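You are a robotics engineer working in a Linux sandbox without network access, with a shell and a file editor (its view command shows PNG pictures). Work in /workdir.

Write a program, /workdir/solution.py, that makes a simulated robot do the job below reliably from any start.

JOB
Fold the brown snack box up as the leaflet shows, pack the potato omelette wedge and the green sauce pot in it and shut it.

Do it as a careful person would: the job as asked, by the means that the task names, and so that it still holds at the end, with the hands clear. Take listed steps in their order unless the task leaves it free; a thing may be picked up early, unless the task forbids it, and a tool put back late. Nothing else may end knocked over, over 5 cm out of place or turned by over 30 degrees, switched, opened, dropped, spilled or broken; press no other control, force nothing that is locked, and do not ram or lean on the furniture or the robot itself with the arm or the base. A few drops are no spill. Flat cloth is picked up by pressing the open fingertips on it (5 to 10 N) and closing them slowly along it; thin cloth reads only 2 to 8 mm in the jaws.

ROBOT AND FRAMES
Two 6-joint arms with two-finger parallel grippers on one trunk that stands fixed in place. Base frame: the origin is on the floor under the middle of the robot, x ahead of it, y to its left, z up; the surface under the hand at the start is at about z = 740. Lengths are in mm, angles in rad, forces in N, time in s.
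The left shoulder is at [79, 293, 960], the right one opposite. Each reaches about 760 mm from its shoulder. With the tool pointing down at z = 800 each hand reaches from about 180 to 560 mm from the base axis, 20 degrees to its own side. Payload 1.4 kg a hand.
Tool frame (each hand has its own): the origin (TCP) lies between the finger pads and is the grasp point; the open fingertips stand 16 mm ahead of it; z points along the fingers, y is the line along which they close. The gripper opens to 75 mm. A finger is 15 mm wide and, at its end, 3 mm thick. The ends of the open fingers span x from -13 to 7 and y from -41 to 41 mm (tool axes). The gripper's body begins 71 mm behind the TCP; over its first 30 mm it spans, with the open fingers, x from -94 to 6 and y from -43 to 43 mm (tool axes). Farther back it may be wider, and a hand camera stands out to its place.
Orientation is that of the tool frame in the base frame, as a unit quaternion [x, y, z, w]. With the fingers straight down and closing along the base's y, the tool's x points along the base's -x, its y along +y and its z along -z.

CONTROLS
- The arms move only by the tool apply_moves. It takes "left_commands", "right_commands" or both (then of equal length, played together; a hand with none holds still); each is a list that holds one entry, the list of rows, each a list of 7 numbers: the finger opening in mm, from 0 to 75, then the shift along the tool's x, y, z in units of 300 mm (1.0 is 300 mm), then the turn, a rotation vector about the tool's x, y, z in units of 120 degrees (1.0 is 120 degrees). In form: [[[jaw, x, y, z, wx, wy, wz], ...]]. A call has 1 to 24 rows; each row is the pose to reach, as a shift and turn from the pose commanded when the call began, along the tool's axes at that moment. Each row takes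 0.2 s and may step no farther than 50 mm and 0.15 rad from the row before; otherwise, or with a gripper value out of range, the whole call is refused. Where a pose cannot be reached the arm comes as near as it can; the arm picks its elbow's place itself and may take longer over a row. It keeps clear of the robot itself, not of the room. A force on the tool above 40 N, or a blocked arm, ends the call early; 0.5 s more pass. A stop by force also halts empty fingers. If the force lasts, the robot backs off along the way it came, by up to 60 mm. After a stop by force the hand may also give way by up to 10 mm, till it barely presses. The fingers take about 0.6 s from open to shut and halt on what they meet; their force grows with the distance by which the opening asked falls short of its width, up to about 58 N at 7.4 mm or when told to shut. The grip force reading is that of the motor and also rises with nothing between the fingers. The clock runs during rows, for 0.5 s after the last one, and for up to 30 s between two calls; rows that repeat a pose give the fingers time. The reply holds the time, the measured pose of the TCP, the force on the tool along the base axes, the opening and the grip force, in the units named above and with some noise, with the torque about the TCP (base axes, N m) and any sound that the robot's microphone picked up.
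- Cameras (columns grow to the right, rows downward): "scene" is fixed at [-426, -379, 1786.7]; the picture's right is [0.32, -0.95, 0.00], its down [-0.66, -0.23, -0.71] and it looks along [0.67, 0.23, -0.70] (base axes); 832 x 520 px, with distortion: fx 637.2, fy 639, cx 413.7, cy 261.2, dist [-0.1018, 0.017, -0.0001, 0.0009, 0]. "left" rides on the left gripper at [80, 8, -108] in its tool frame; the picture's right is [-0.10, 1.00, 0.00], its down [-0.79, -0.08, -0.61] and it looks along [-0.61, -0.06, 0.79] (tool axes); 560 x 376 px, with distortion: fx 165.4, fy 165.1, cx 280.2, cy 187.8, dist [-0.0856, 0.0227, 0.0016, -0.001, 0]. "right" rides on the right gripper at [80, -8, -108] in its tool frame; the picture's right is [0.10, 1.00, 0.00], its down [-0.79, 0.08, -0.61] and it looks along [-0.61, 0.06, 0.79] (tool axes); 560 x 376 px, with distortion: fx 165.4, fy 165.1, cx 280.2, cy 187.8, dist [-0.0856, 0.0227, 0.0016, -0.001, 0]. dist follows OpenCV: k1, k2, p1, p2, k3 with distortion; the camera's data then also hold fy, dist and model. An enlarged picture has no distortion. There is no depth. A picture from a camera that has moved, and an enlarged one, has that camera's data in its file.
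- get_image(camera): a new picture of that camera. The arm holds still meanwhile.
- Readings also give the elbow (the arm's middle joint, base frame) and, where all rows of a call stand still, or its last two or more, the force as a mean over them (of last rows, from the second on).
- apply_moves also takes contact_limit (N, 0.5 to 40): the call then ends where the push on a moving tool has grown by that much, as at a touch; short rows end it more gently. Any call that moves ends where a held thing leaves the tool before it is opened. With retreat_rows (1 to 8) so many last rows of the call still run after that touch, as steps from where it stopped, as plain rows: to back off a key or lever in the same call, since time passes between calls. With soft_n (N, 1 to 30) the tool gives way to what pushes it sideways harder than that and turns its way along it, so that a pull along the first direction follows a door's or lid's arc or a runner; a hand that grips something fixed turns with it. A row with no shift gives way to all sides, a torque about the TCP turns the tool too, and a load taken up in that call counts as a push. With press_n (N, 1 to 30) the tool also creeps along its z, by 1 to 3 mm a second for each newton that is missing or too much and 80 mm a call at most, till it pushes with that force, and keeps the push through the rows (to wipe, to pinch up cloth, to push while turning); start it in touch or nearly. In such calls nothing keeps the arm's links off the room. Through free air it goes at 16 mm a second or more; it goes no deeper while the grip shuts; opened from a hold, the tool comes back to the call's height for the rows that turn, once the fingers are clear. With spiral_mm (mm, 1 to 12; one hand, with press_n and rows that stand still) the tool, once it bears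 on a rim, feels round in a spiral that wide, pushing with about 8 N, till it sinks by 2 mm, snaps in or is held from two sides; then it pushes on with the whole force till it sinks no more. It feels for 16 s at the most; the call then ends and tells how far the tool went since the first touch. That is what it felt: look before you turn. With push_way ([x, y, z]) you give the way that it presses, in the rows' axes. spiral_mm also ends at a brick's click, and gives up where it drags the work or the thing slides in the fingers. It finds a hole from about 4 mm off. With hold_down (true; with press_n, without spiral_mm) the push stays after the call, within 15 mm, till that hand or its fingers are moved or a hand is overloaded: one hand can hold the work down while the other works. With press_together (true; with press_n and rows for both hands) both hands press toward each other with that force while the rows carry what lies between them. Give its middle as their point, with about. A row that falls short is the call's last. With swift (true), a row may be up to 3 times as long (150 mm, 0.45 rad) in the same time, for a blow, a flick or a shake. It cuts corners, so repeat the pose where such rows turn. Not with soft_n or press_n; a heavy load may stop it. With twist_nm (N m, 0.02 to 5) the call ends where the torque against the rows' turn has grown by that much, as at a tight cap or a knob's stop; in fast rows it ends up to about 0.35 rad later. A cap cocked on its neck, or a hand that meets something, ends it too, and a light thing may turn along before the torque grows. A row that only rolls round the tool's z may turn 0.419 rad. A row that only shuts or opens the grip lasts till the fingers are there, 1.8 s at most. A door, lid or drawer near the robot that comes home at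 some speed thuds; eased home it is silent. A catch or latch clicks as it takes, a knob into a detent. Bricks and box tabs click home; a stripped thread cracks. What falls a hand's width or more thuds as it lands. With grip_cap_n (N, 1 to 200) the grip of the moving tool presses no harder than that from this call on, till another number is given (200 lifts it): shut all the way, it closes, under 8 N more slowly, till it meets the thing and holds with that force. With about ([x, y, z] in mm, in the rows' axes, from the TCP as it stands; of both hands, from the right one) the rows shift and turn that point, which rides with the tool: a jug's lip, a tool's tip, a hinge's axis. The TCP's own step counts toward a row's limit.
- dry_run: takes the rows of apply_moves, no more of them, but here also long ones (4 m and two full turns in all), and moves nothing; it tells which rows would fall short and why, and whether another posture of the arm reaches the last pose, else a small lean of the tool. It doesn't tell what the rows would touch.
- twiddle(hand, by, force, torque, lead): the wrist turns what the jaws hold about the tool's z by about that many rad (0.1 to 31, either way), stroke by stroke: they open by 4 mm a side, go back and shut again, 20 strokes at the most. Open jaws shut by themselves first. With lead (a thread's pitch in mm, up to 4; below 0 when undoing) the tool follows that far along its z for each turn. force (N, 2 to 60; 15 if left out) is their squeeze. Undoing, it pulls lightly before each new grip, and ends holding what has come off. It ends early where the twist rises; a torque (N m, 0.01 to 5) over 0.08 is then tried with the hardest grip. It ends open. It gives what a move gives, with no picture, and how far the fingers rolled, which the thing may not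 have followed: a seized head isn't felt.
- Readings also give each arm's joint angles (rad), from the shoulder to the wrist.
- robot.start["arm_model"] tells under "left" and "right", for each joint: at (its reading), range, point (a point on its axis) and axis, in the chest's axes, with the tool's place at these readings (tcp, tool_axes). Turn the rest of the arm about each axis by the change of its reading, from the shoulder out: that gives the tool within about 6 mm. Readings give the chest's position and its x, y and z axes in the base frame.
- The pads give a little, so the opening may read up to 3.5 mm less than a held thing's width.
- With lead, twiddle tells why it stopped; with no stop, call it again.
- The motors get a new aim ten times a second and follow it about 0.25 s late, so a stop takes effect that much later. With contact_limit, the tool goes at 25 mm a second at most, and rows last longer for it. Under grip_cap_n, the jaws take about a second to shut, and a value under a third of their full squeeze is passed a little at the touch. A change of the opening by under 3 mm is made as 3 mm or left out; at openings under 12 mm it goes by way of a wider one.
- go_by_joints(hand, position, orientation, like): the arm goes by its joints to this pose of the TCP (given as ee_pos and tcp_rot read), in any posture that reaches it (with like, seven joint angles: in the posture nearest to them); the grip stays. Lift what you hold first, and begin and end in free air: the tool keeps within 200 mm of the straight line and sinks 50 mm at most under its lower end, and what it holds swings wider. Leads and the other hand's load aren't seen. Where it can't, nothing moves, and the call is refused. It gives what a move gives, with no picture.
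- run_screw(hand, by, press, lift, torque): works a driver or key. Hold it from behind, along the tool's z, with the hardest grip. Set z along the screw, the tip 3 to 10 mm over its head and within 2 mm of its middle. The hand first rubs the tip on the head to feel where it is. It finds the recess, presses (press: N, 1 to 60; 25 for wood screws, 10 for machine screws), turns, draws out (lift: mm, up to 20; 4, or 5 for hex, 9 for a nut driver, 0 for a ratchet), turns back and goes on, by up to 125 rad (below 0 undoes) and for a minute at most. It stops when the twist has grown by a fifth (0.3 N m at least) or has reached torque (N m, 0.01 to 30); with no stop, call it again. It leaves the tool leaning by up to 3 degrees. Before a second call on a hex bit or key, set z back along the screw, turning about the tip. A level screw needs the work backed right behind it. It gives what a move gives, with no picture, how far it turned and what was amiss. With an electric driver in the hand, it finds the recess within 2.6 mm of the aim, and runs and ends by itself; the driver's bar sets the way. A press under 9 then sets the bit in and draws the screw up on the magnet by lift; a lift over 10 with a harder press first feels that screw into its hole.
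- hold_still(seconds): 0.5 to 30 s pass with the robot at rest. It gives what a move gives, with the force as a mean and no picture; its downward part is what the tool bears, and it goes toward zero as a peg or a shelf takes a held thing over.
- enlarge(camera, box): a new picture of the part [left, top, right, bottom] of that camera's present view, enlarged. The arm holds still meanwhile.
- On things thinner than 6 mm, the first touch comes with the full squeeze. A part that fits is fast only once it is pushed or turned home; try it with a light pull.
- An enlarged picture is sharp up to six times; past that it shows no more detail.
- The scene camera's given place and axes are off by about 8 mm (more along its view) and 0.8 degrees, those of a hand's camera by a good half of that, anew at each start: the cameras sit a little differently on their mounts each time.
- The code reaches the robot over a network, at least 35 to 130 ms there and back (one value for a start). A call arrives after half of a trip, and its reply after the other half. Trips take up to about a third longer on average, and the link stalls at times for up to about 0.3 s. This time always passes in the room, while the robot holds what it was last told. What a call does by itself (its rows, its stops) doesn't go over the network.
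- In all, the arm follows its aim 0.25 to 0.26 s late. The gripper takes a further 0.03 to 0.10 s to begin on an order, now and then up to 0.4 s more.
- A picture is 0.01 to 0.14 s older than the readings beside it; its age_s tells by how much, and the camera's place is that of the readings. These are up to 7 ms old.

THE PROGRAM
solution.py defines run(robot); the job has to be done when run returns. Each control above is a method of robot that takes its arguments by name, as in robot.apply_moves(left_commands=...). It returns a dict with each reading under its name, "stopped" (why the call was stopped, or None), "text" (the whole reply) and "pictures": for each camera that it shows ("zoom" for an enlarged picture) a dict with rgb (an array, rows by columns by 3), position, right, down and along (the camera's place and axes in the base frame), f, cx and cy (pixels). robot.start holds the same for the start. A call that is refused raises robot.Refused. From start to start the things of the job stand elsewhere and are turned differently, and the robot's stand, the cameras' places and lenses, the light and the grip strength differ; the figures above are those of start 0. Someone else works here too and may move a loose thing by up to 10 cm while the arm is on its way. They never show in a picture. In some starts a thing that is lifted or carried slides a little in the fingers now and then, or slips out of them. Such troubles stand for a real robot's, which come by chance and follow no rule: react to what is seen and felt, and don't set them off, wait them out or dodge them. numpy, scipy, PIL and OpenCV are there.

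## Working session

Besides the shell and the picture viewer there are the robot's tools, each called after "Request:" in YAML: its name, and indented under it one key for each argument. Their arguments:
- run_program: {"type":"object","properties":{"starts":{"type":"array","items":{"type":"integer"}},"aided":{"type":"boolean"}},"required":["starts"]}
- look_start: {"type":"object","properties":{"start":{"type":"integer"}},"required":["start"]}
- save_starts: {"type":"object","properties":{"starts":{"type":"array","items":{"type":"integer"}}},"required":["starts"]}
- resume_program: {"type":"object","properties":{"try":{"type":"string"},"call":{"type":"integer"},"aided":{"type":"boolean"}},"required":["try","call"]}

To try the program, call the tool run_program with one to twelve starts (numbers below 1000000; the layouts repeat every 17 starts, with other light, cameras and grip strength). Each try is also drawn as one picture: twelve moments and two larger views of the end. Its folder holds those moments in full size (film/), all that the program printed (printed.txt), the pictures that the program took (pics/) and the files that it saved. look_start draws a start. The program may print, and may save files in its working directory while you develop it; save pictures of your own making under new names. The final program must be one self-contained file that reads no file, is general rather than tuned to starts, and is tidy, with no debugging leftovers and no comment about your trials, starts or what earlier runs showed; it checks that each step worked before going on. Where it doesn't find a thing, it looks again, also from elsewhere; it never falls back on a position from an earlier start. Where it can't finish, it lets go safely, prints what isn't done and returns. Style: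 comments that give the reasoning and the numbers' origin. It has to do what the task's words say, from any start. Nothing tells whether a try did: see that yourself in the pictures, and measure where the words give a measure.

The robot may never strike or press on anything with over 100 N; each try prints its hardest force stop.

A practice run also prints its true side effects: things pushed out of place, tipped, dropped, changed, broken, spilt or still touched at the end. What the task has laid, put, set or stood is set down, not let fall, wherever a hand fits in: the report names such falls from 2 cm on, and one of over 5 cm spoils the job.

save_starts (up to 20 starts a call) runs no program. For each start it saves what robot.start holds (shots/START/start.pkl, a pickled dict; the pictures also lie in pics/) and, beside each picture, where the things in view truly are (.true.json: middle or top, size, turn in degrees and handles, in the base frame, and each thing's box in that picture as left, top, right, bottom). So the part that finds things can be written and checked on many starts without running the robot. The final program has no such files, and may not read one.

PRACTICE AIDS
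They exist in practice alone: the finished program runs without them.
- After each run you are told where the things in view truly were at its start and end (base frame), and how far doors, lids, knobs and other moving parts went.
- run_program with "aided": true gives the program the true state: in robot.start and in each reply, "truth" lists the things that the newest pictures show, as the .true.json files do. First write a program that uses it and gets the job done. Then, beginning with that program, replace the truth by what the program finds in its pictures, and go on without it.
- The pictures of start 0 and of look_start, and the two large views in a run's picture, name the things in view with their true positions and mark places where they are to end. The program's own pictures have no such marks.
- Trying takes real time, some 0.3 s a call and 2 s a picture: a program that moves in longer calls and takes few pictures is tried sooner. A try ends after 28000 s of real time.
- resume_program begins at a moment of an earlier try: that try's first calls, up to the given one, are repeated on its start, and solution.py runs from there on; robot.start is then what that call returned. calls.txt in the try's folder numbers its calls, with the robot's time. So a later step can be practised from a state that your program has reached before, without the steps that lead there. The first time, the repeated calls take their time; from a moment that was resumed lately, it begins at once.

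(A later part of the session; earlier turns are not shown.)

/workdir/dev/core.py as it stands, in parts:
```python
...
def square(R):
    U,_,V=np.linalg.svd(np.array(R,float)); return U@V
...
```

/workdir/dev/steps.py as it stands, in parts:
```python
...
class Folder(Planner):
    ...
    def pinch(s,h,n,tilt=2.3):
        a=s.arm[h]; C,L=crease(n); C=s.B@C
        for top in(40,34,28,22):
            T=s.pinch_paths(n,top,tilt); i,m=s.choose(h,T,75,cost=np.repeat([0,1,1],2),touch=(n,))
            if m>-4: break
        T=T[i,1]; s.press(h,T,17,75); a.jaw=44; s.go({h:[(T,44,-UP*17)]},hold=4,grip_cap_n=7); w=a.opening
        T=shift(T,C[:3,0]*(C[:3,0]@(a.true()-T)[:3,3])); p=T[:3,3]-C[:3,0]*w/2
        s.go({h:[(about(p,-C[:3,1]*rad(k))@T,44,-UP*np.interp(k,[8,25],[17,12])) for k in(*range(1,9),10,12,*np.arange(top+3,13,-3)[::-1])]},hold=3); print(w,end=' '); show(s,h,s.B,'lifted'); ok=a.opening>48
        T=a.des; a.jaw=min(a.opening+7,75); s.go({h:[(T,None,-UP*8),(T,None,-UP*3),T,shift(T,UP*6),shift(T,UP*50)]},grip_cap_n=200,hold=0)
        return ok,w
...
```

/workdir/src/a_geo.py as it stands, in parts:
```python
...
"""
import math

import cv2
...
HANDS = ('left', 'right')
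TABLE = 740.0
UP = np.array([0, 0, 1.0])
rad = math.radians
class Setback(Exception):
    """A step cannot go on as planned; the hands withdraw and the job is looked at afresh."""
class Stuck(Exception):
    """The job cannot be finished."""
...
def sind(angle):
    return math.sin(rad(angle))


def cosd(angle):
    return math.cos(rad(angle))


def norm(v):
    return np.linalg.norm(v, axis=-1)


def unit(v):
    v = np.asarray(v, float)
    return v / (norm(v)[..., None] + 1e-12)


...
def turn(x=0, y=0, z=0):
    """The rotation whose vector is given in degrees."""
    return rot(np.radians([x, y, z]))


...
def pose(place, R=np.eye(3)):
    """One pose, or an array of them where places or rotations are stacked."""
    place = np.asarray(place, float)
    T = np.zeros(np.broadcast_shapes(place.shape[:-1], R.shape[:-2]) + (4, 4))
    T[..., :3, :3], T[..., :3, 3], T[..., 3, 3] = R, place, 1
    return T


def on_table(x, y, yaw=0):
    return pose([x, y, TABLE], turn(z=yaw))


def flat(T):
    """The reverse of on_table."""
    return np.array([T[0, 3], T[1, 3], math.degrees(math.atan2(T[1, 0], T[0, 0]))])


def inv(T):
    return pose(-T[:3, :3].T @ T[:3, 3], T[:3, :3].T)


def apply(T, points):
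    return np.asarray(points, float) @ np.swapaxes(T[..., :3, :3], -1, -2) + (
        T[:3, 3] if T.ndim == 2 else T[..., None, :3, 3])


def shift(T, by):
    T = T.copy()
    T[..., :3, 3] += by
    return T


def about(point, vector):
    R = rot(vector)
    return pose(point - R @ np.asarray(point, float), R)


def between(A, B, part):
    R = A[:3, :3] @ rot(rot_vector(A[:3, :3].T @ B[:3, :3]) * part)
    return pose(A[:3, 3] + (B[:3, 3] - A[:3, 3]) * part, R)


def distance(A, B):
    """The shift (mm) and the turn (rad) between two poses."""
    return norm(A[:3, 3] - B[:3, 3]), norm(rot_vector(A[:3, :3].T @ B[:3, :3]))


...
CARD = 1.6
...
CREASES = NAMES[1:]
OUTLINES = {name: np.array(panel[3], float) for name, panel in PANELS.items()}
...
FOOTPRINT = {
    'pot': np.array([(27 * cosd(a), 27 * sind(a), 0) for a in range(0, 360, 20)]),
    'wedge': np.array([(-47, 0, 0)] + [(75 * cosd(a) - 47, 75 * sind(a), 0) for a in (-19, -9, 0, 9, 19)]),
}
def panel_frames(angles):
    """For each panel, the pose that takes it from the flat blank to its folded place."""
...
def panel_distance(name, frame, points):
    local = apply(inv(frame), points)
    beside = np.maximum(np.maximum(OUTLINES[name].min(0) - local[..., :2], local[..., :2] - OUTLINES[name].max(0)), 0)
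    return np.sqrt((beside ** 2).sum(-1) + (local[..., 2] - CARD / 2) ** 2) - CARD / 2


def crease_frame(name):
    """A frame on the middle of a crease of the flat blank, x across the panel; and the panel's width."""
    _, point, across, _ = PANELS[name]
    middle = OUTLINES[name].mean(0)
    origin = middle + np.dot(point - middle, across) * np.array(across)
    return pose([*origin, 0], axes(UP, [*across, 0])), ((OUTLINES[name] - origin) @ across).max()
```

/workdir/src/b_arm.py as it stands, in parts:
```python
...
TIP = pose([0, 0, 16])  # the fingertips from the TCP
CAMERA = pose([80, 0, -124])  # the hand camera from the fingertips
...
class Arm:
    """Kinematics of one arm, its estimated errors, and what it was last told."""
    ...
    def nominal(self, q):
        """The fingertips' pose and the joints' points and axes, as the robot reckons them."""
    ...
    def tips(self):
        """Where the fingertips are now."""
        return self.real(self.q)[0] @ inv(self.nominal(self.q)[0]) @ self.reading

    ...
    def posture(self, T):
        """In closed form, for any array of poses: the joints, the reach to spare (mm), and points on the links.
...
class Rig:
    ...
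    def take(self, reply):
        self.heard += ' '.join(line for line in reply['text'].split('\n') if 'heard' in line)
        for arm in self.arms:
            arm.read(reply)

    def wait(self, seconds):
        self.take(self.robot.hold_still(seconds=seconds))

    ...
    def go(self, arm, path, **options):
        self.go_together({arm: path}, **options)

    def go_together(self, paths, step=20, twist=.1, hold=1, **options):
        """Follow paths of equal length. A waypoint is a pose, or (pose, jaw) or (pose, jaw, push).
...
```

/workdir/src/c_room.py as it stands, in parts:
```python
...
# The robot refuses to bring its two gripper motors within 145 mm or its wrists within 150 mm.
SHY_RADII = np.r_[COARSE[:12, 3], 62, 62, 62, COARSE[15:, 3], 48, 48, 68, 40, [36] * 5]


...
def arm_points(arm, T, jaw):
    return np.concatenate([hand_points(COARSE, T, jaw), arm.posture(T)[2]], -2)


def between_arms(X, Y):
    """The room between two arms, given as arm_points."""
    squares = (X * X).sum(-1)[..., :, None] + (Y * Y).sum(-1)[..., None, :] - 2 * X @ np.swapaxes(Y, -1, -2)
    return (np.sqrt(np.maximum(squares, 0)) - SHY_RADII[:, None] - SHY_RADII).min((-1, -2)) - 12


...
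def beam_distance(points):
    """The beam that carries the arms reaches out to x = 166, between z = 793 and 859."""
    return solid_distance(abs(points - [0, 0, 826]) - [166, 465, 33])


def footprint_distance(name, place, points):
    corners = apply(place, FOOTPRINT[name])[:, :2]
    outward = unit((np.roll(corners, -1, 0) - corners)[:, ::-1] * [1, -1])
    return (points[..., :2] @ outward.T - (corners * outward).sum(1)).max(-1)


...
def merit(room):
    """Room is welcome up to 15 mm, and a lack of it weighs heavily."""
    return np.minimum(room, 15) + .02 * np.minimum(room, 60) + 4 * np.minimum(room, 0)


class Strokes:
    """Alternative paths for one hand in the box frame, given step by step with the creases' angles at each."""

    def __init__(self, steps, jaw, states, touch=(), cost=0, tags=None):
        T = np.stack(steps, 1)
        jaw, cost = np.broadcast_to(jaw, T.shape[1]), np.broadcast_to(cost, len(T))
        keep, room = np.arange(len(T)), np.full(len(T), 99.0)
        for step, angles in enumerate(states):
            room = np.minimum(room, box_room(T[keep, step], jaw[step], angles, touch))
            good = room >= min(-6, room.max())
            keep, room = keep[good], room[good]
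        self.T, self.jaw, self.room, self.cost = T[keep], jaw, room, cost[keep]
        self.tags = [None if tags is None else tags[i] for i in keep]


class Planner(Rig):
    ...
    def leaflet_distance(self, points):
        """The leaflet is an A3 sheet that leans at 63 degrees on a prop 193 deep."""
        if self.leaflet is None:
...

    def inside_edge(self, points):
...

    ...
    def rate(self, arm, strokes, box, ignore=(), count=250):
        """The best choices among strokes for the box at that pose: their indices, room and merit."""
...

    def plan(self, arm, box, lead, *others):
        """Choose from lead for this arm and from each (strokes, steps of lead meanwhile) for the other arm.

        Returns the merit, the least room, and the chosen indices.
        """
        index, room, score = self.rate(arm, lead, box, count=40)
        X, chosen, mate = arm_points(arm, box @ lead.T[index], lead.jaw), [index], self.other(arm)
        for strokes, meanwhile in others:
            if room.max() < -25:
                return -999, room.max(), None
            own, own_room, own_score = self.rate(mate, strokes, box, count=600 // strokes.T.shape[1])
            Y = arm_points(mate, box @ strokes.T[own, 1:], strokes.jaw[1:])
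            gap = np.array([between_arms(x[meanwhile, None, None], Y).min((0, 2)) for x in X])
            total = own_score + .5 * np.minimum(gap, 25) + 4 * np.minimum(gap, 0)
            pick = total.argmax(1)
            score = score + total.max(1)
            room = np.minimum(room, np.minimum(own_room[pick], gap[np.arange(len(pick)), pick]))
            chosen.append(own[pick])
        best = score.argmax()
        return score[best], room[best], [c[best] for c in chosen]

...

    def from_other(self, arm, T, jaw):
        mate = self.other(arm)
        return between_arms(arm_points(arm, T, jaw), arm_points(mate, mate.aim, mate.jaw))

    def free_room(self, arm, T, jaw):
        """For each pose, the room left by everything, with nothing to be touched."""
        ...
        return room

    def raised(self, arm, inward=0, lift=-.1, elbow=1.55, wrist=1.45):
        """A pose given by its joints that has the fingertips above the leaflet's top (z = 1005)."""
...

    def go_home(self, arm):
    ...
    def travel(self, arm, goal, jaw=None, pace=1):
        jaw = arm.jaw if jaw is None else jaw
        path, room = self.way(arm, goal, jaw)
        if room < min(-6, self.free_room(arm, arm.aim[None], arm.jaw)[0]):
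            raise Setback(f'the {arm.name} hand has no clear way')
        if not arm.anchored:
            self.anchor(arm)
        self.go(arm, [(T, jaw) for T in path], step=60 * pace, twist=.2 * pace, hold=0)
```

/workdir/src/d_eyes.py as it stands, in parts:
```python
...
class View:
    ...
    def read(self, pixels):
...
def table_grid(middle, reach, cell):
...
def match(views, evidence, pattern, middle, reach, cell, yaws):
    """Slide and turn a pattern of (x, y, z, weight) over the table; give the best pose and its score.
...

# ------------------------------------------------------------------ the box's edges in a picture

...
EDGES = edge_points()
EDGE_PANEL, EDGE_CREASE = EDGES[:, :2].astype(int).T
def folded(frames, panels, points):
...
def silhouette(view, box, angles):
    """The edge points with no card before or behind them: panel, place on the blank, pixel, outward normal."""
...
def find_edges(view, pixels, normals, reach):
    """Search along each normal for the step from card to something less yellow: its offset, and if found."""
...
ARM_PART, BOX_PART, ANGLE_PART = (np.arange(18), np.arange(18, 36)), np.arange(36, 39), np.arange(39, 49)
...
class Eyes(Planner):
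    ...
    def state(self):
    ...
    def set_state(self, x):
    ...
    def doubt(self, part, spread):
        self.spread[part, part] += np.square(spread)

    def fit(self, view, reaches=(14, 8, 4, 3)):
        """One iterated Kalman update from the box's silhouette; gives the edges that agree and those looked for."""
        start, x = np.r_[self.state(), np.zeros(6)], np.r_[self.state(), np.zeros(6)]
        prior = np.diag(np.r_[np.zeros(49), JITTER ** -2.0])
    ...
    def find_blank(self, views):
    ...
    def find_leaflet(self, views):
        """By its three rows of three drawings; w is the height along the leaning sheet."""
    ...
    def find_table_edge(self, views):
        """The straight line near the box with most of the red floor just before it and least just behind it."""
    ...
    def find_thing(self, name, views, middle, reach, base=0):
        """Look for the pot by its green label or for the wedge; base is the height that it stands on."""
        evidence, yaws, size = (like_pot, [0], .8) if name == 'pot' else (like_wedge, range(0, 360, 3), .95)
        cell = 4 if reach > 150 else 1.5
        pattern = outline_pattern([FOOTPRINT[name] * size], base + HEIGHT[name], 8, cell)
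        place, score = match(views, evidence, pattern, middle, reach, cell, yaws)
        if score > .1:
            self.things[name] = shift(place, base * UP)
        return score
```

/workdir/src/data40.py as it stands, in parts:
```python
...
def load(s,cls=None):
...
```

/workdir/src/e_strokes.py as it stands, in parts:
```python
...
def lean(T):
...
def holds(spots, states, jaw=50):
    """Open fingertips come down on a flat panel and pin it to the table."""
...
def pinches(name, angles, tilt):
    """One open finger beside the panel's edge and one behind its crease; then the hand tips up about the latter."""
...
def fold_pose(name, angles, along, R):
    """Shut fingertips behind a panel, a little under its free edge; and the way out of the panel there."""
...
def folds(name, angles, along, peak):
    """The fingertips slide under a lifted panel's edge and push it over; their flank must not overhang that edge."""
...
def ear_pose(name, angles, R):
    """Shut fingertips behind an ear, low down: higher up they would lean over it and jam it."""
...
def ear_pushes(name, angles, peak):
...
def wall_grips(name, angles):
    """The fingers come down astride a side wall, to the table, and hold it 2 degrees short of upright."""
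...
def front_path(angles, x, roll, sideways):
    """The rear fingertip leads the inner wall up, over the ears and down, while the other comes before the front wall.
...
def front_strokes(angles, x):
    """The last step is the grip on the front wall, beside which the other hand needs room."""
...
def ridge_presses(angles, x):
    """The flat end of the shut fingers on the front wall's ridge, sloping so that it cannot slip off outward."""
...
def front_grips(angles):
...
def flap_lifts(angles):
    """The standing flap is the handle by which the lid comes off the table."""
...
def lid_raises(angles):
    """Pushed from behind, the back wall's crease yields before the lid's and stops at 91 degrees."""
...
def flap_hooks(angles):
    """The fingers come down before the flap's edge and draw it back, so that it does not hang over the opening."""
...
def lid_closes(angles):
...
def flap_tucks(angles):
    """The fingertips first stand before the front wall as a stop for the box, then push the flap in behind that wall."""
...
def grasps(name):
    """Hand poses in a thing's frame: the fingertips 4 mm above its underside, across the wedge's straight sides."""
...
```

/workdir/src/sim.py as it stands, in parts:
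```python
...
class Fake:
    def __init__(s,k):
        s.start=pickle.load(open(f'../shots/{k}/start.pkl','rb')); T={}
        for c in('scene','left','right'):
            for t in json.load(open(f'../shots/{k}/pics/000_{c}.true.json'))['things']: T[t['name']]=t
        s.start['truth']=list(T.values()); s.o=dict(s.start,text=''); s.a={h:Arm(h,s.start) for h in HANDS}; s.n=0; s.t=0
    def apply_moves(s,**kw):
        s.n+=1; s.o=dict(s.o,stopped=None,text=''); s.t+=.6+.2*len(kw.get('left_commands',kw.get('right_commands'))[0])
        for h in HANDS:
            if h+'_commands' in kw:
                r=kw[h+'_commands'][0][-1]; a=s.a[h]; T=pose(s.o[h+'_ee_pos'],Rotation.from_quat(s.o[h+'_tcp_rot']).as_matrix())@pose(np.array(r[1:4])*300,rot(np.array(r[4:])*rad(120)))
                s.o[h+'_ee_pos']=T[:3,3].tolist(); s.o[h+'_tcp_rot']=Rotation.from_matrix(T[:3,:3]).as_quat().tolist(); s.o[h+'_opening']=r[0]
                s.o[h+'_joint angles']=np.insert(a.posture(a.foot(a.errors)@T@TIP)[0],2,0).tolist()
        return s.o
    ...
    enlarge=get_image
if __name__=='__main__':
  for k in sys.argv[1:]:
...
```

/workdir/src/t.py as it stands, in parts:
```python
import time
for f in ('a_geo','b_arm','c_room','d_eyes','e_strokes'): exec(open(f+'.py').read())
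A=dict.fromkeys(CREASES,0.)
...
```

```bash
cd /workdir/src; python - <<'E'
s=open('c_room.py').read()
i=s.index("    def plan(self"); j=s.index("    def from_other")
s=s[:i]+'''    def plan(self, arm, box, lead, *others, ignore=(), effort=4):
        """Choose from lead for this arm and from each (strokes, steps of lead meanwhile) for the other arm."""
        index, room, score = self.rate(arm, lead, box, ignore, 10 * effort)
        X, chosen, mate = arm_points(arm, box @ lead.T[index], lead.jaw), [], self.other(arm)
        for strokes, meanwhile in others:
            if room.max() < -25:
                return Plan(-999, room.max(), arm, None, None)
            own, own_room, own_score = self.rate(mate, strokes, box, ignore, 120 * effort // strokes.T.shape[1])
            Y = arm_points(mate, box @ strokes.T[own, 1:], strokes.jaw[1:])
            gap = np.array([between_arms(x[meanwhile, None, None], Y).min((0, 2)) for x in X])
            total = own_score + apart_merit(gap)
            pick = total.argmax(1)
            score = score + total.max(1)
            room = np.minimum(room, np.minimum(own_room[pick], gap[np.arange(len(pick)), pick]))
            chosen.append(strokes.T[own[pick]])
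        best = score.argmax()
        return Plan(score[best], room[best], arm, [lead.T[index[best]]] + [T[best] for T in chosen], lead.tags[index[best]])

    def choose(self, arm, strokes):
        """The best of the strokes for one arm while the other stays where it is."""
        index, room, score = self.rate(arm, strokes, self.box)
        gap = self.from_other(arm, self.box @ strokes.T[index], strokes.jaw).min(1)
        best = np.argmax(score + apart_merit(gap))
        if min(room[best], gap[best]) < -8:
            raise Setback(f'the {arm.name} hand has no room')
        return strokes.T[index[best]]

'''+s[j:]
s=s.replace('''class Strokes:''','''def apart_merit(gap):
    return .5 * np.minimum(gap, 25) + 4 * np.minimum(gap, 0)


Plan = collections.namedtuple('Plan', 'merit room arm paths tag')


class Strokes:''')
s=s.replace('''    squares = (X * X)''','''    X, Y = X.astype('f4'), Y.astype('f4')
    squares = (X * X)''').replace("[36] * 5]\n","[36] * 5].astype('f4')\n")
s=s.replace("step=60 * pace, twist=.2 * pace, hold=0)","step=60 * pace, twist=.2 * pace)")
s+='''
    def withdraw(self, arm, length=80):
        """Leave the box by the straight way that keeps clearest of it."""
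        ways = unit([UP, -arm.aim[:3, 2], UP - arm.aim[:3, 2]]
                    + [[cosd(a), sind(a), rise] for a in range(0, 360, 30) for rise in (.3, 1, 2.5)])
        T = pose(arm.aim[:3, 3] + length * ways[:, None] * np.linspace(.15, 1, 6)[:, None], arm.aim[:3, :3])
        room = np.minimum(self.free_room(arm, T, arm.jaw), arm.posture(T)[1])
        self.go(arm, [T[np.argmax(merit(room).sum(1) + 6 * ways[:, 2]), -1]], hold=0)
'''
open('c_room.py','w').write(s)
s=open('a_geo.py').read().replace("import math\n","import collections\nimport math\n"); open('a_geo.py','w').write(s)

s=open('d_eyes.py').read()
s=s.replace("""        self.spread[part, part] += np.square(spread)
""","""        self.spread[part, part] += np.square(spread)

    def expect(self, **creases):
        self.angles = {**self.angles, **creases}
""")
s+='''
    def follow(self, views):
        """Fit the box to new pictures; if its edges are not where they were, search around for it."""
        self.doubt(BOX_PART, [2, 2, .5])
        before = self.state(), self.spread
        agree, sought = np.sum([self.fit(view) for view in views], 0)
        if agree < .75 * sought:
            first = self.state(), self.spread
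            self.set_state(before[0])
            self.spread = before[1].copy()
            self.doubt(BOX_PART, [15, 15, 5])
            x, y, yaw = flat(self.box)
            self.box = match(views, like_card, box_pattern(self.angles), (x, y), 130, 8, yaw + np.arange(-40, 41, 5))[0]
            second = np.sum([self.fit(view, (22, 14, 8, 4, 3)) for view in views], 0)
            if second[0] > 1.15 * agree + 5:
                return second
            self.set_state(first[0])
            self.spread = first[1]
        return agree, sought

    def scan(self, views, name, low, high):
        """Try a crease at all angles in a range, and keep the one whose outline is best borne out."""
        def support(angle):
            total = 0
            for view in views:
                _, _, pixels, normals = silhouette(view, self.box, {**self.angles, name: angle})
                if len(pixels):
                    offsets, found = find_edges(view, pixels, normals, 5)
                    total += (found * 1.6 / (1 + (offsets / 3) ** 2) - .6).sum()
            return total - .02 * abs(angle - self.angles[name])

        self.angles[name] = max(np.arange(low, high + 1, 4.0), key=support)
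'''
s=s.replace('''# ------------------------------------------------------------------ the box's edges''','''def box_pattern(angles):
    """Points all over the panels, at heights rounded to 20 mm."""
    points, frames = [], panel_frames(angles)
    for name, corners in OUTLINES.items():
        grid = np.meshgrid(*(np.arange(low + 4, high, 10) for low, high in zip(corners.min(0), corners.max(0))), [0])
        points.append(apply(frames[name], np.stack(grid, -1).reshape(-1, 3)))
    x, y, z = np.concatenate(points).T
    return np.c_[x, y, 20 * np.round(z / 20), np.ones(len(x))]


# ------------------------------------------------------------------ the box's edges''')
open('d_eyes.py','w').write(s)
E
cat > f_hands.py <<'E'

# ------------------------------------------------------------------ looking, placing and carrying

# Where both arms reach the box most freely: x, y and yaw; and how far from there counts as one unit.
EASY_PLACE, EASY_RANGE = np.array([394, -63, -20]), np.array([45, 60, 22])
# For each thing: its width between the pads, and a squeeze that carries it without a dent.
GRIP = {'pot': (52, 8), 'wedge': (41, 3)}


class Hands(Eyes):
    """What all the steps share: looks, presses, and making room."""

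    def __init__(self, robot):
        super().__init__(robot)
        self.overview = []  # the last pictures of the whole table
        self.latched = False
        self.packed = set()
        self.load = None  # while a thing is in the air: the arm and the pose in which it took it

    def in_base(self, path):
        waypoints = [w if isinstance(w, tuple) else (w,) for w in path]
        return [(self.box @ w[0], *w[1:2], *(self.box[:3, :3] @ push for push in w[2:])) for w in waypoints]

    def move(self, arm, path, **options):
        """As go, for a path in the box frame."""
        self.go(arm, self.in_base(path), **options)

    def tips_in_box(self, arm):
        return apply(inv(self.box), arm.tips()[:3, 3])

    def survey(self):
        """Three pictures of the table from each hand, taken from above the leaflet's top."""
        self.overview = []
        for arm in self.arms:
            self.go_home(arm)
        for arm in self.arms:
            for joints in ((), (.45, 0, 1.3, 1.2), (.75, .1, 1.3, 1.48)):
                self.travel(arm, self.raised(arm, *joints), 75)
                self.overview.append(self.snap(arm))
            self.go_home(arm)

    def calibrate(self, arm, count=9):
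        """Picture the flat blank from postures that differ as much as can be: this shows the arm's errors."""
        chance, weights = np.random.default_rng(0), [2, 1, 1, 1.5, 1.5, 1]
        T = pose(apply(self.box, chance.uniform([-150, -170, 85], [150, 170, 170], (2000, 3))), ANY[chance.integers(len(ANY), size=2000)])
        eye, (q, spare, _) = (T @ CAMERA)[:, :3, 3], arm.posture(T)
        target = eye + T[:, :3, 2] * ((TABLE - eye[:, 2]) / T[:, 2, 2])[:, None]
        good = (spare > 20) & (self.free_room(arm, T, 0) > 35) & (norm(target - self.box[:3, 3]) < 130)
        T, q, chosen = T[good], q[good] * weights, []
        while len(chosen) < min(count, len(q)):
            chosen.append(np.argmax(norm(q[:, None] - np.r_[q[chosen], [q.mean(0)]]).min(1)))
        while chosen:
            nearest = chosen.pop(np.argmin(abs(q[chosen] - arm.q * weights).max(1)))
            self.travel(arm, T[nearest], 0)
            self.follow([self.snap(arm)], 0)
        self.go_home(arm)

    def look_from(self, eye, target, arms):
        """A picture from about that point in the box frame, by whichever arm gets there more easily."""
        R = ANY[ANY[:, :, 2] @ unit(np.subtract(target, eye)) > cosd(26)]
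        nudges = np.array([(x, y, z) for z in (0, -30, 30) for x, y in ((0, 0), (30, 0), (-30, 0), (0, 30), (0, -30))])
        T = self.box @ pose((eye + nudges)[:, None] - R @ CAMERA[:3, 3], R)
        options = []
        for arm in arms:
            q, spare, _ = arm.posture(T)
            room = np.minimum(spare, self.free_room(arm, T, 0) - 15)
            score = merit(room) - .1 * norm(nudges)[:, None] - 3 * abs(q - arm.q).max(-1)
            best = np.unravel_index(score.argmax(), score.shape)
            options.append((score[best], room[best], arm, T[best]))
        _, room, arm, T = max(options, key=lambda option: option[0])
        if room < -8:
            return []
        self.travel(arm, T, 0)
        return [self.snap(arm)]

    def inspect(self, ranges, eyes, target=(0, 0, 0), arms=None):
        """Measure the creases named in ranges, whose angles may be anywhere from low to high."""
        views = []
        for eye in eyes:
            for arm in arms or self.arms:
                if not arms and not any(view.arm is arm for view in views[-1:]) and arm is not self.nearer():
                    self.go_home(arm)
            views += self.look_from(np.array(eye), target, arms or self.arms)
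        self.measure(views, ranges)
        return views

    def nearer(self):
        return min(self.arms, key=lambda arm: norm(arm.aim[:3, 3] - self.box[:3, 3]))

    def measure(self, views, ranges):
        for name, (low, high) in ranges.items():
            self.scan(views, name, low, high)
        self.doubt(ANGLE_PART, [8 if name in ranges else .5 for name in CREASES])
        self.follow(views)

    def approach(self, arm, T, jaw):
        """Come to a stroke's first pose and look again, since the box may have been moved meanwhile."""
        before = self.box
        self.travel(arm, self.box @ T, jaw)
        self.follow([self.snap(arm)])
        if np.greater(distance(before, self.box), (14, .08)).any():
            raise Setback('the box is not where it was')

    def press(self, arm, path, jaw, force):
        self.approach(arm, path[0], jaw)
        T = path[1]
        self.move(arm, [shift(T, 8 * UP), shift(T, 4 * UP), T] + [(T, jaw, -part * force * UP) for part in (.3, .6, 1)])
        if abs(self.tips_in_box(arm)[2] - T[2, 3]) > 7:
            raise Setback(f'the {arm.name} fingertips did not come down on the card')

    def let_up(self, arm):
        self.go(arm, [arm.aim, shift(arm.aim, 8 * UP)], hold=0)
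        self.withdraw(arm)

    def grip_wall(self, arm, path):
        self.approach(arm, path[0], 34)
        self.move(arm, [path[1], (path[1], 0)], hold=5, grip_cap_n=25)
        if not 2.5 < arm.opening < 12:
            raise Setback('the front wall is not between the fingers')

    def let_go(self, arm, jaw=30):
        self.go(arm, [arm.aim, (arm.aim, jaw)], hold=3, grip_cap_n=200)
        self.withdraw(arm)

    def best_plan(self, box, demand, **options):
        """A demand lists alternatives, each the arguments of plan; either arm may take the lead."""
        return max((self.plan(arm, box, *choice, **options) for choice in demand for arm in self.arms),
                   key=lambda plan: plan.merit)

    def arrange(self, *demands):
        """Bring the box to where all the demands can be met, clear things away, and plan the first demand."""
        goal, room = self.placement(demands)
        on_the_way = [between(self.box, goal, part) for part in np.linspace(0, 1, 6)]
        for name in sorted(set(self.things) - self.packed):
            footprint = apply(self.things[name], FOOTPRINT[name])
            others = set(self.things) - {name}
            if (self.from_card(footprint, on_the_way).min() < 12
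                    or self.best_plan(goal, demands[0], ignore=others, effort=1).room < min(room, 6) - 3):
                self.park(name, on_the_way)
        for _ in range(5):
            if np.less(distance(self.box, goal), (9, .05)).all():
                break
            self.drag(goal)
        plan = self.best_plan(self.box, demands[0], ignore=self.packed)
        if plan.room < -8:
            raise Setback('there is no room for the hands')
        if len(plan.paths) == 1:
            self.go_home(self.other(plan.arm))
        return plan

    def from_card(self, points, boxes):
        """The least distance of points from any panel, with the box at any of these poses."""
        return np.min([panel_distance(name, box @ frame, points)
                       for box in boxes for name, frame in panel_frames(self.angles).items()], 0)

    def box_fits(self, boxes):
        """The room that the box has at these poses: off the leaflet and the beam, with its weight on the table."""
        points = apply(boxes, folded(panel_frames(self.angles), EDGE_PANEL[::6], np.c_[EDGES[::6, 2:4], 0 * EDGES[::6, 0]]))
        weight = apply(boxes, [(x, y, 0) for x in (-70, 70) for y in (-55, 55)] + [(0, -150, 0)])
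        return np.minimum(np.minimum(self.leaflet_distance(points) - 18, beam_distance(points) - 10).min(-1),
                          self.inside_edge(weight).min(-1))

    def placement(self, demands):
        """Where the box should lie for these demands, things aside; and the room that they have there."""
        def judge(box):
            plans = []
            for demand in demands:
                plans.append(self.best_plan(box, demand, ignore=self.things, effort=1))
                if plans[-1].room < -25:
                    return -999, plans[-1].room
            return sum(plan.merit for plan in plans), min(plan.room for plan in plans)

        now = flat(self.box)
        score, room = judge(self.box)
        if room >= 6 and norm((now - EASY_PLACE) / EASY_RANGE) < 2.5:
            return self.box, room
        places = EASY_PLACE + np.mgrid[-100:200:25, -180:240:30, -84:85:12].reshape(3, -1).T
        poses = [np.array([on_table(*place) for place in now + (places - now) * part]) for part in (1, .75, .5, .25)]
        # The way there need be no clearer than where the box lies now.
        good = (self.box_fits(poses[0]) > 0) & (np.min([self.box_fits(T) for T in poses[1:]], 0) > min(self.box_fits(self.box), 0) - 3)
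        cost = 2 * norm((places - EASY_PLACE) / EASY_RANGE) + .5 * norm((places - now) / EASY_RANGE) + 4
        best, enough = (score - 2 * norm((now - EASY_PLACE) / EASY_RANGE), room, self.box), 0
        for k in np.flatnonzero(good)[np.argsort(cost[good])][:260]:
            score, room = judge(poses[0][k])
            if score - cost[k] > best[0]:
                best = score - cost[k], room, poses[0][k]
            enough += best[1] >= 6
            if enough > 10:
                break
        return best[2], best[1]

    def drag(self, goal):
        """Slide the box: by its front wall once that is fast, till then under the open fingertips, which grip card better than the table does."""
        strokes = front_grips(self.angles) if self.latched else holds([(0, 0), (0, -30), (0, 30), (30, 0), (-30, 0)], [self.angles] * 2, 75)
        for part in (1, .5, .25):
            end, options = between(self.box, goal, part), []
            carried = inv(self.box) @ np.array([between(self.box, end, k) for k in (0, .33, .67, 1)])
            for arm in self.arms:
                T = self.box @ carried[:, None, None] @ strokes.T
                q, spare, _ = arm.posture(T)
                room = np.minimum(np.minimum(spare, self.room(arm, T, strokes.jaw, self.packed)).min((0, 2)), strokes.room)
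                room = np.where(abs(np.diff(q, axis=0)).max((0, 2, 3)) > 2, -99, room)
                room = np.minimum(room, self.inside_edge(T[:, :, 1, :3, 3]).min(0) - 45 * (not self.latched))
                best = np.argmax(merit(room) - 2 * strokes.cost)
                options.append((merit(room[best]) - 2 * strokes.cost[best], room[best], arm, strokes.T[best]))
            _, room, arm, path = max(options, key=lambda option: option[0])
            if room > 0:
                break
        else:
            raise Setback('no hand can slide the box')
        self.go_home(self.other(arm))
        if self.latched:
            self.grip_wall(arm, path)
        else:
            self.press(arm, path, 75, 14)
        start, grip, target = self.box, inv(self.box) @ arm.tips(), end @ inv(self.box) @ arm.aim
        push = np.zeros(3) if self.latched else 4.5 * unit(target[:3, 3] - arm.aim[:3, 3]) - 14 * UP
        self.go(arm, [(arm.aim, arm.jaw, push), (target, arm.jaw, push)], step=12, twist=.05, hold=2)
        # The soft arm trails or overshoots by what the friction differs from the push; make up for that once.
        self.go(arm, [(shift(target, (end @ grip - arm.tips())[:3, 3] * [1, 1, 0]), arm.jaw, push)], step=5, hold=2)
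        self.box = on_table(*flat(arm.tips() @ inv(grip)))
        self.doubt(BOX_PART, [6, 6, 3])
        self.things.update({name: self.box @ inv(start) @ self.things[name] for name in self.packed})
        arm.aim = shift(arm.aim, (arm.tips() - arm.aim)[:3, 3] * [1, 1, 0])
        if self.latched:
            self.let_go(arm)
        else:
            self.go(arm, [(arm.aim, 75, -10 * UP)], hold=0)
            self.let_up(arm)
        self.follow([self.snap(arm)])

    def park(self, name, boxes):
        """Set a thing aside, on this table and well clear of the box at all these poses."""
        grid = table_grid((520, 100), 240, 12)
        floor = cv2.dilate(agreement(self.overview, like_floor, grid), np.ones((9, 9), 'u1'))
        spots = grid[floor < .3]
        clear = [self.from_card(spots, boxes + [on_table(*EASY_PLACE)]), 1.5 * self.inside_edge(spots), self.leaflet_distance(spots)]
        clear += [norm(spots - place[:3, 3]) - 10 for other, place in self.things.items() if other != name]
        cost = .05 * norm(spots - [430, 170, TABLE]) - .25 * np.minimum(np.min(clear, 0), 115)
        best = np.argsort(cost)[:36:6]
        places = np.array([inv(self.box) @ on_table(*spots[k, :2], yaw) for k in best for yaw in range(0, 360, 45)])
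        if not self.carry(name, places, np.repeat(cost[best], 8)):
            raise Setback(f'no hand can take the {name}')

    def carry(self, name, places, cost):
        """Take a thing to the best of these places in the box frame; False where no hand can."""
        (width, squeeze), G = GRIP[name], grasps(name)
        wide, T = min(width + 24, 75), inv(self.box) @ self.things[name] @ G
        height = 100 if self.angles['wall+'] > 20 else 50
        takes, options = Strokes([shift(T, height * UP), T], wide, [self.angles] * 2, cost=.05 * lean(G), tags=G), []
        for arm in self.arms:
            index, room, score = self.rate(arm, takes, self.box, (name,))
            grips = np.array([takes.tags[k] for k in index[room > -3]]).reshape(-1, 4, 4)
            if len(grips):
                T = (places @ grips[:, None]).reshape(-1, 4, 4)
                puts = Strokes([shift(T, height * UP), T], width + 10, [self.angles] * 2,
                               cost=(cost - score[room > -3, None]).ravel(), tags=list(np.ndindex(len(grips), len(places))))
                (k, *_), (room, *_), (score, *_) = self.rate(arm, puts, self.box, (name,))
                options += [(score, arm, grips[puts.tags[k][0]], places[puts.tags[k][1]])] * (room > -3)
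        if not options:
            return False
        _, arm, grip, place = max(options, key=lambda option: option[0])
        self.go_home(self.other(arm))
        self.take_up(arm, name, grip, height)
        self.travel(arm, shift(self.box @ place @ grip, height * UP), pace=.5)
        self.set_down(arm, name, place, grip)
        return True

    def take_up(self, arm, name, grip, height):
        (width, squeeze), place = GRIP[name], self.things[name]
        self.travel(arm, shift(place @ grip, max(height, 70) * UP), min(width + 24, 75))
        for hover in (34, 0):
            # It may have been moved while the arm was on its way.
            self.find_thing(name, [self.snap(arm)], place[:3, 3], 120, place[2, 3] - TABLE)
            if name not in self.things or np.greater(distance(place, self.things[name]), (14, .25)).any():
                raise Setback(f'the {name} is not where it was')
            self.go(arm, [shift(self.things[name] @ grip, hover * UP)], step=12)
        self.go(arm, [(arm.aim, width + 8)])
        self.go(arm, [(arm.aim, 0)], hold=10, grip_cap_n=squeeze)
        if abs(arm.opening - width) > 12:
            raise Setback(f'the {name} is not between the fingers')
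        self.load = arm, name, arm.aim
        del self.things[name]
        self.go(arm, [shift(arm.aim, 15 * UP), shift(arm.aim, height * UP)], step=12)

    def set_down(self, arm, name, place, grip):
        before = self.box
        self.follow([self.snap(arm)])
        if np.greater(distance(before, self.box), (14, .08)).any() or arm.opening < GRIP[name][0] - 15:
            raise Setback(f'the box or the {name} is not where it was')
        self.move(arm, [shift(place @ grip, 20 * UP)], step=15, hold=0)
        self.move(arm, [shift(place @ grip, -UP)], step=5, hold=2)
        self.release_load(arm)
        self.things[name] = self.box @ place

    def release_load(self, arm):
        arm.jaw = arm.opening + 10
        self.go(arm, [arm.aim], hold=3, grip_cap_n=200)
        self.load = None
        self.go(arm, [shift(arm.aim, 100 * UP)], step=15)
E
cat > g_job.py <<'E'

# ------------------------------------------------------------------ the job

# Card springs back by some 60 degrees, so each fold goes far past square and is held there for a while:
# the place along the crease, the angle, the seconds, and where the other hand may pin the blank.
BESIDE_WALLS = [(x, y) for x in (0, -25, 25) for y in (95, -100, -150)]
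FOLDS = {
    'wall+': (-15, 159, 7, BESIDE_WALLS),
    'wall-': (15, 159, 7, BESIDE_WALLS),
    'flap': (0, 162, 10, [(x, y) for x in (0, -25, 25) for y in (-100, -140, -165)]),
}
ALWAYS = slice(None)


class Job(Hands):
    """The leaflet's steps."""

    def __init__(self, robot):
        super().__init__(robot)
        self.extra_tilt = collections.Counter()
        self.raised_once = False

    def prepare(self):
        # Straight up first, the arm that stands farther inward last, so that neither sweeps over the table.
        for arm in sorted(self.arms, key=lambda arm: -arm.side * arm.aim[1, 3]):
            self.travel(arm, self.raised(arm, arm.q[0]), 75)
            self.go_home(arm)
        self.survey()
        self.find_blank(self.overview)
        agree, sought = np.sum([self.fit(view, (22, 14, 8, 4, 3)) for view in self.overview], 0)
        if agree < .6 * sought:
            raise Stuck('the flat box is not to be seen')
        self.find_surroundings()
        for arm in self.arms:
            self.calibrate(arm)
        self.find_surroundings()

    def find_surroundings(self):
        self.find_leaflet(self.overview)
        self.find_table_edge(self.overview)
        for name in GRIP:
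            self.find_thing(name, self.overview, (520, 100), 340)

    def lift(self, name):
        """Nothing gets under a flat panel. So pinch it between its edge and the card behind its crease, and tip the hand."""
        plan = self.arrange([(pinches(name, self.angles, 2.3),)])
        arm, (path,), (out, hinge) = plan.arm, plan.paths, crease_frame(name)[0].T[:2, :3]
        top = math.degrees(distance(path[1], path[3])[1])
        T = about(path[1][:3, 3], hinge * rad(self.extra_tilt[name])) @ path[1]
        self.press(arm, [path[0], T], 75, 17)
        arm.jaw = 44
        self.move(arm, [(T, 44, -17 * UP)], hold=4, grip_cap_n=7)
        width = arm.opening
        T = shift(T, out * (out @ (self.tips_in_box(arm) - T[:3, 3])))
        self.move(arm, [(about(T[:3, 3] - out * width / 2, -hinge * rad(k)) @ T, 44, -UP * np.interp(k, [8, 25], [17, 12]))
                        for k in (*range(1, 9), 10, 12, *np.arange(top, 13, -3)[::-1])], hold=3)
        held, T = arm.opening > 48, arm.aim
        arm.jaw = min(arm.opening + 7, 75)
        self.go(arm, [(T, arm.jaw, -8 * UP), (T, arm.jaw, -3 * UP), T, shift(T, 6 * UP), shift(T, 50 * UP)], hold=0, grip_cap_n=200)
        if not held:
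            # Jaws that stayed wide were stuck on the table; jaws that ran in had ridden over the edge.
            self.extra_tilt[name] += .7 * (width > 69) - .7 * (width < 57)
        self.expect(**{name: 12})
        edge = apply(crease_frame(name)[0], [60, 0, 0])
        self.inspect({name: (0, 28)}, [edge - 150 * out + 200 * UP], edge - 40 * out)

    def sweep(self, arm, path, way, pushes):
        """Lead the shut fingertips in from outside and along a way of (pose, way out of the panel)."""
        first, out = way[0]
        self.approach(arm, path[0], 0)
        self.move(arm, [shift(first, 12 * out + 6 * UP), shift(first, 12 * out), first], step=10, hold=0)
        self.move(arm, [(T, 0, -push * out) for (T, out), push in zip(way, np.linspace(*pushes, len(way)))])

    def fold(self, name):
        along, peak, seconds, spots = FOLDS[name]
        states = [self.angles] + [{**self.angles, name: k} for k in (90, peak)]
        plan = self.arrange([(folds(name, self.angles, along, peak), (holds(spots, states), ALWAYS))])
        arm, mate, (path, hold) = plan.arm, self.other(plan.arm), plan.paths
        self.go_home(arm)
        self.press(mate, hold, 50, 16)
        stages = [self.angles[name], *np.arange(peak, self.angles[name] + 3, -7)[::-1]]
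        way = [fold_pose(name, {**self.angles, name: k}, along, path[0][:3, :3]) for k in stages]
        self.sweep(arm, path, way, (1, 4))
        self.wait(seconds)
        self.move(arm, [T for (T, _), k in zip(way, stages) if k > 65][::-2], hold=0)
        self.expect(**{name: 95})
        self.withdraw(arm)
        self.let_up(mate)
        if name == 'flap':
            self.inspect({name: (60, 130)}, [(0, -150, 230)], (0, -210, 0))
        else:
            ear = name.replace('wall', 'ear')
            self.expect(**{ear: -25})
            self.inspect({name: (60, 130), ear: (-60, 20)}, [(0, 0, 230)], (50 if name == 'wall+' else -50, 20, 0))

    def fold_ear(self, name, peak=150):
        """The other hand holds the side wall just short of upright: beyond that the ear would catch on the floor."""
        wall, side = name.replace('ear', 'wall'), 1 if name == 'ear+' else -1
        upright = {**self.angles, wall: 88}
        plan = self.arrange([(ear_pushes(name, upright, peak), (wall_grips(wall, upright), ALWAYS))])
        arm, mate, (path, (over, grip)) = plan.arm, self.other(plan.arm), plan.paths
        slant = side * cosd(self.angles[wall]) * X_WAY
        self.go_home(arm)
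        self.approach(mate, shift(over, 50 * slant), 40)
        self.move(mate, [shift(grip, 20 * UP + 30 * slant), shift(grip, 4 * UP)], hold=0)
        self.move(mate, [(shift(grip, 4 * UP), 10), (grip, 3), (grip, 0, -4 * UP), (grip, 0, -10 * UP)], hold=3)
        self.expect(**{wall: 88})
        stages = [self.angles[name], *np.arange(peak, self.angles[name] + 3, -10)[::-1]]
        way = [ear_pose(name, {**upright, name: k}, path[0][:3, :3])[::2] for k in stages]
        self.sweep(arm, path, way, (1.5, 1.5))
        self.wait(8)
        self.move(arm, [T for (T, _), k in zip(way, stages) if k > 60][::-2], hold=0)
        self.expect(**{name: 90})
        self.withdraw(arm)
        self.go_home(arm)
        self.expect(**{wall: 90})
        self.let_go(mate)
        self.inspect({wall: (70, 110), name: (0, 130)}, [(-110 * side, 50, 210)], (40 * side, 40, 0))

    def fold_front(self):
        """Front wall up and inner wall over in one stroke; then a press on the ridge sets the tabs in their slots."""
        pins = holds([(x, y) for x in (0, -25, 25) for y in (-25, -45)], [self.angles] * 2)
        plan = self.arrange([(front_strokes(self.angles, -35 * side), (pins, slice(1, None)),
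                              (ridge_presses(self.angles, 64 * side), slice(-1, None))) for side in (1, -1)])
        arm, mate, (path, hold, ridge) = plan.arm, self.other(plan.arm), plan.paths
        self.go_home(arm)
        self.press(mate, hold, 50, 18)
        self.approach(arm, path[0], 0)
        way = front_path(self.angles, *plan.tag)
        self.move(arm, [shift(way[0][0], [0, 25, 6]), shift(way[0][0], [0, 25, 0]), way[0][0]], step=10, hold=0)
        for part in (way[:10], way[10:20], way[20:]):
            self.move(arm, [(T, jaw, -out) for T, jaw, out, _ in part], step=12, twist=.07, hold=0)
        self.heard = ''
        self.move(arm, [(path[-1], 12)])
        self.move(arm, [(path[-1], 0)], hold=6, grip_cap_n=25)
        self.expect(front=90, top=54, inner=126, **{'ear+': 90, 'ear-': 90})
        if not 2.5 < arm.opening < 12:
            raise Setback('the front wall is not between the fingers')
        self.let_up(mate)
        for offset in (0, -2, 2):
            if self.heard.count('click') < 2:
                self.press_ridge(mate, arm, shift(ridge, offset * Y_WAY))
        self.go_home(mate)
        self.expect(top=92, inner=88)
        self.let_go(arm, 40)
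        self.inspect({'front': (20, 100)}, [(0, -40, 230)], (0, 30, 0))
        self.latched = 'click' in self.heard and self.angles['front'] > 84

    def press_ridge(self, arm, holder, path):
        """The tabs snap in at about 24 N, provided that the other hand's grip lets the inner wall slide."""
        self.approach(arm, path[0], 0)
        T = path[1]
        self.move(arm, [shift(T, 8 * UP), shift(T, 3 * UP), T])
        self.go(holder, [(holder.aim, 0)], hold=4, grip_cap_n=4)
        for force in range(4, 37, 4):
            self.move(arm, [(T, 0, -force * UP)], hold=3)
            _, y, z = self.tips_in_box(arm)
            if self.heard.count('click') >= 2 or z < 44:
                break
            T = shift(T, np.clip(.6 * (55 - y), -2, 2) * Y_WAY)
        self.move(arm, [(T, 0, -force / 2 * UP), T], hold=0)
        self.go(holder, [(holder.aim, 0)], hold=4, grip_cap_n=25)
        self.move(arm, [path[0]])

    def raise_lid(self):
        """The creases of back wall and lid stay where they are put, so this goes on from wherever they are."""
        up, leaning = {**self.angles, 'back': 91, 'lid': 11}, {**self.angles, 'back': 75, 'lid': 8}
        lifted = self.angles if self.angles['back'] > 6 else {**self.angles, 'back': 14, 'lid': 6}
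        parts = [flap_lifts(self.angles)] * (self.angles['back'] <= 6) + [lid_raises(lifted)] * (not self.raised_once) + [flap_hooks(up)]
        plan = self.arrange([(front_grips(self.angles), *((strokes, slice(1, None)) for strokes in parts))], self.shutting(leaning))
        holder, arm = plan.arm, self.other(plan.arm)
        self.go_home(arm)
        self.grip_wall(holder, plan.paths[0])
        self.go(holder, [(holder.aim, 0, -4 * UP)])
        if self.angles['back'] <= 6:
            path = self.choose(arm, flap_lifts(self.angles))
            self.approach(arm, path[0], 36)
            self.move(arm, [path[1], (path[1], 0)], hold=6, grip_cap_n=15)
            self.move(arm, path[2:], step=15, hold=5)
            self.move(arm, [path[3], (path[3], 30), path[3], path[3] @ pose(-50 * UP)], hold=2, grip_cap_n=200)
            self.expect(back=14, lid=6)
            self.inspect_lid((0, 30), [arm])
            if self.angles['back'] + self.angles['lid'] < 8:
                raise Setback('the lid has not come off the table')
        if not self.raised_once:
            path = self.choose(arm, lid_raises(self.angles))
            self.approach(arm, shift(path[0], 60 * UP), 0)
            self.move(arm, [path[0], shift(path[1], -25 * Y_WAY), *path[1:]], step=10, hold=3)
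            self.move(arm, [shift(path[-1], [0, -50, 20])], step=15)
            self.expect(back=91, lid=11)
            self.inspect_lid((50, 92), [arm])
            if self.angles['back'] < 86:
                raise Setback('the back wall is not upright')
            self.raised_once = True
        path = self.choose(arm, flap_hooks(self.angles))
        self.approach(arm, path[0], 0)
        self.move(arm, path[1:], step=10)
        self.wait(4)
        self.move(arm, [path[4], path[3], shift(path[3], 12 * Y_WAY), shift(path[3], [0, 12, 60])], step=15)
        self.expect(back=75, lid=8)
        self.let_go(holder)
        self.inspect_lid((40, 92))

    def inspect_lid(self, back, arms=None):
        self.inspect({'back': back, 'lid': (-20, 40)}, [(-110, -90, 260), (110, -90, 260)], (0, -110, 60), arms)

    def pack(self, name):
        """The pot goes into one half and the wedge into the other, clear of the strip that the flap will take."""
        places = np.array([pose([x, y, CARD], turn(z=yaw)) for x in (-41, -34, -27, 27, 34, 41) for y in (-15, -3, 9)
                           for yaw in range(0, 360, 30 if name == 'pot' else 15) if name == 'wedge' or abs(x) == 41])
        outline = apply(places, FOOTPRINT[name])
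        room = np.minimum(72 - abs(outline[..., 0]), np.minimum(44 - outline[..., 1], outline[..., 1] + 52)).min(1)
        for other in self.packed:
            room = np.minimum(room, footprint_distance(other, inv(self.box) @ self.things[other], outline).min(1) - 8)
        if not self.carry(name, places[room > 0], -.5 * np.minimum(room[room > 0], 8)):
            return self.park(name, [self.box])
        views = self.inspect({}, [(0, 90, 230)], (0, 0, 0))
        self.find_thing(name, views, self.box[:3, 3], 100, CARD)
        if name in self.things and np.less(abs(apply(inv(self.box), self.things[name][:3, 3])[:2]), (70, 50)).all():
            self.packed.add(name)

    def shutting(self, angles):
        return [(flap_tucks(angles), (lid_closes(angles), slice(2, 5, 2)))]

    def shut(self):
        plan = self.arrange(self.shutting(self.angles))
        tucker, arm, (tuck, close) = plan.arm, self.other(plan.arm), plan.paths
        pushes = [.7 * panel_frames({'back': 91, 'lid': lid})['lid'][:3, 2] for lid in [self.angles['lid']] * 3 + [s[0] for s in SHUTTING]]
        close = [(T, 0, push) for T, push in zip(close, pushes)]
        self.go_home(arm)
        self.approach(tucker, tuck[0], 0)
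        self.move(tucker, [shift(tuck[1], 15 * Y_WAY), tuck[1]], step=10)
        self.approach(arm, close[0][0], 0)
        self.move(arm, close[1:5], step=10)
        self.expect(back=91, lid=46)
        self.move(tucker, [shift(tuck[1], 18 * Y_WAY), shift(tuck[2], 18 * Y_WAY), tuck[2]], step=10)
        self.go_together({arm: self.in_base(close[5:9]), tucker: self.in_base(tuck[3:])}, step=4)
        self.expect(lid=74, flap=110)
        self.move(tucker, [tuck[-1] @ pose(-60 * UP)], step=15)
        self.measure([self.snap(tucker)], {'lid': (50, 90), 'flap': (60, 130)})
        if self.angles['flap'] < 97:
            raise Setback('the flap is not behind the front wall')
        self.go_home(tucker)
        self.move(arm, close[-1:], step=6)
        for force in (2, 4, 7):
            self.move(arm, [(close[-1][0], 0, -force * UP)], hold=3)
        self.expect(lid=90, flap=90)
        self.let_up(arm)
        self.inspect({'lid': (50, 95)}, [(0, -110, 230)], (0, 0, 60))

    def next_step(self):
        """What the leaflet and the job call for, given what was last seen: a method and its arguments."""
        angles = self.angles
        if not self.latched:
            for wall, ear in (('wall+', 'ear+'), ('wall-', 'ear-')):
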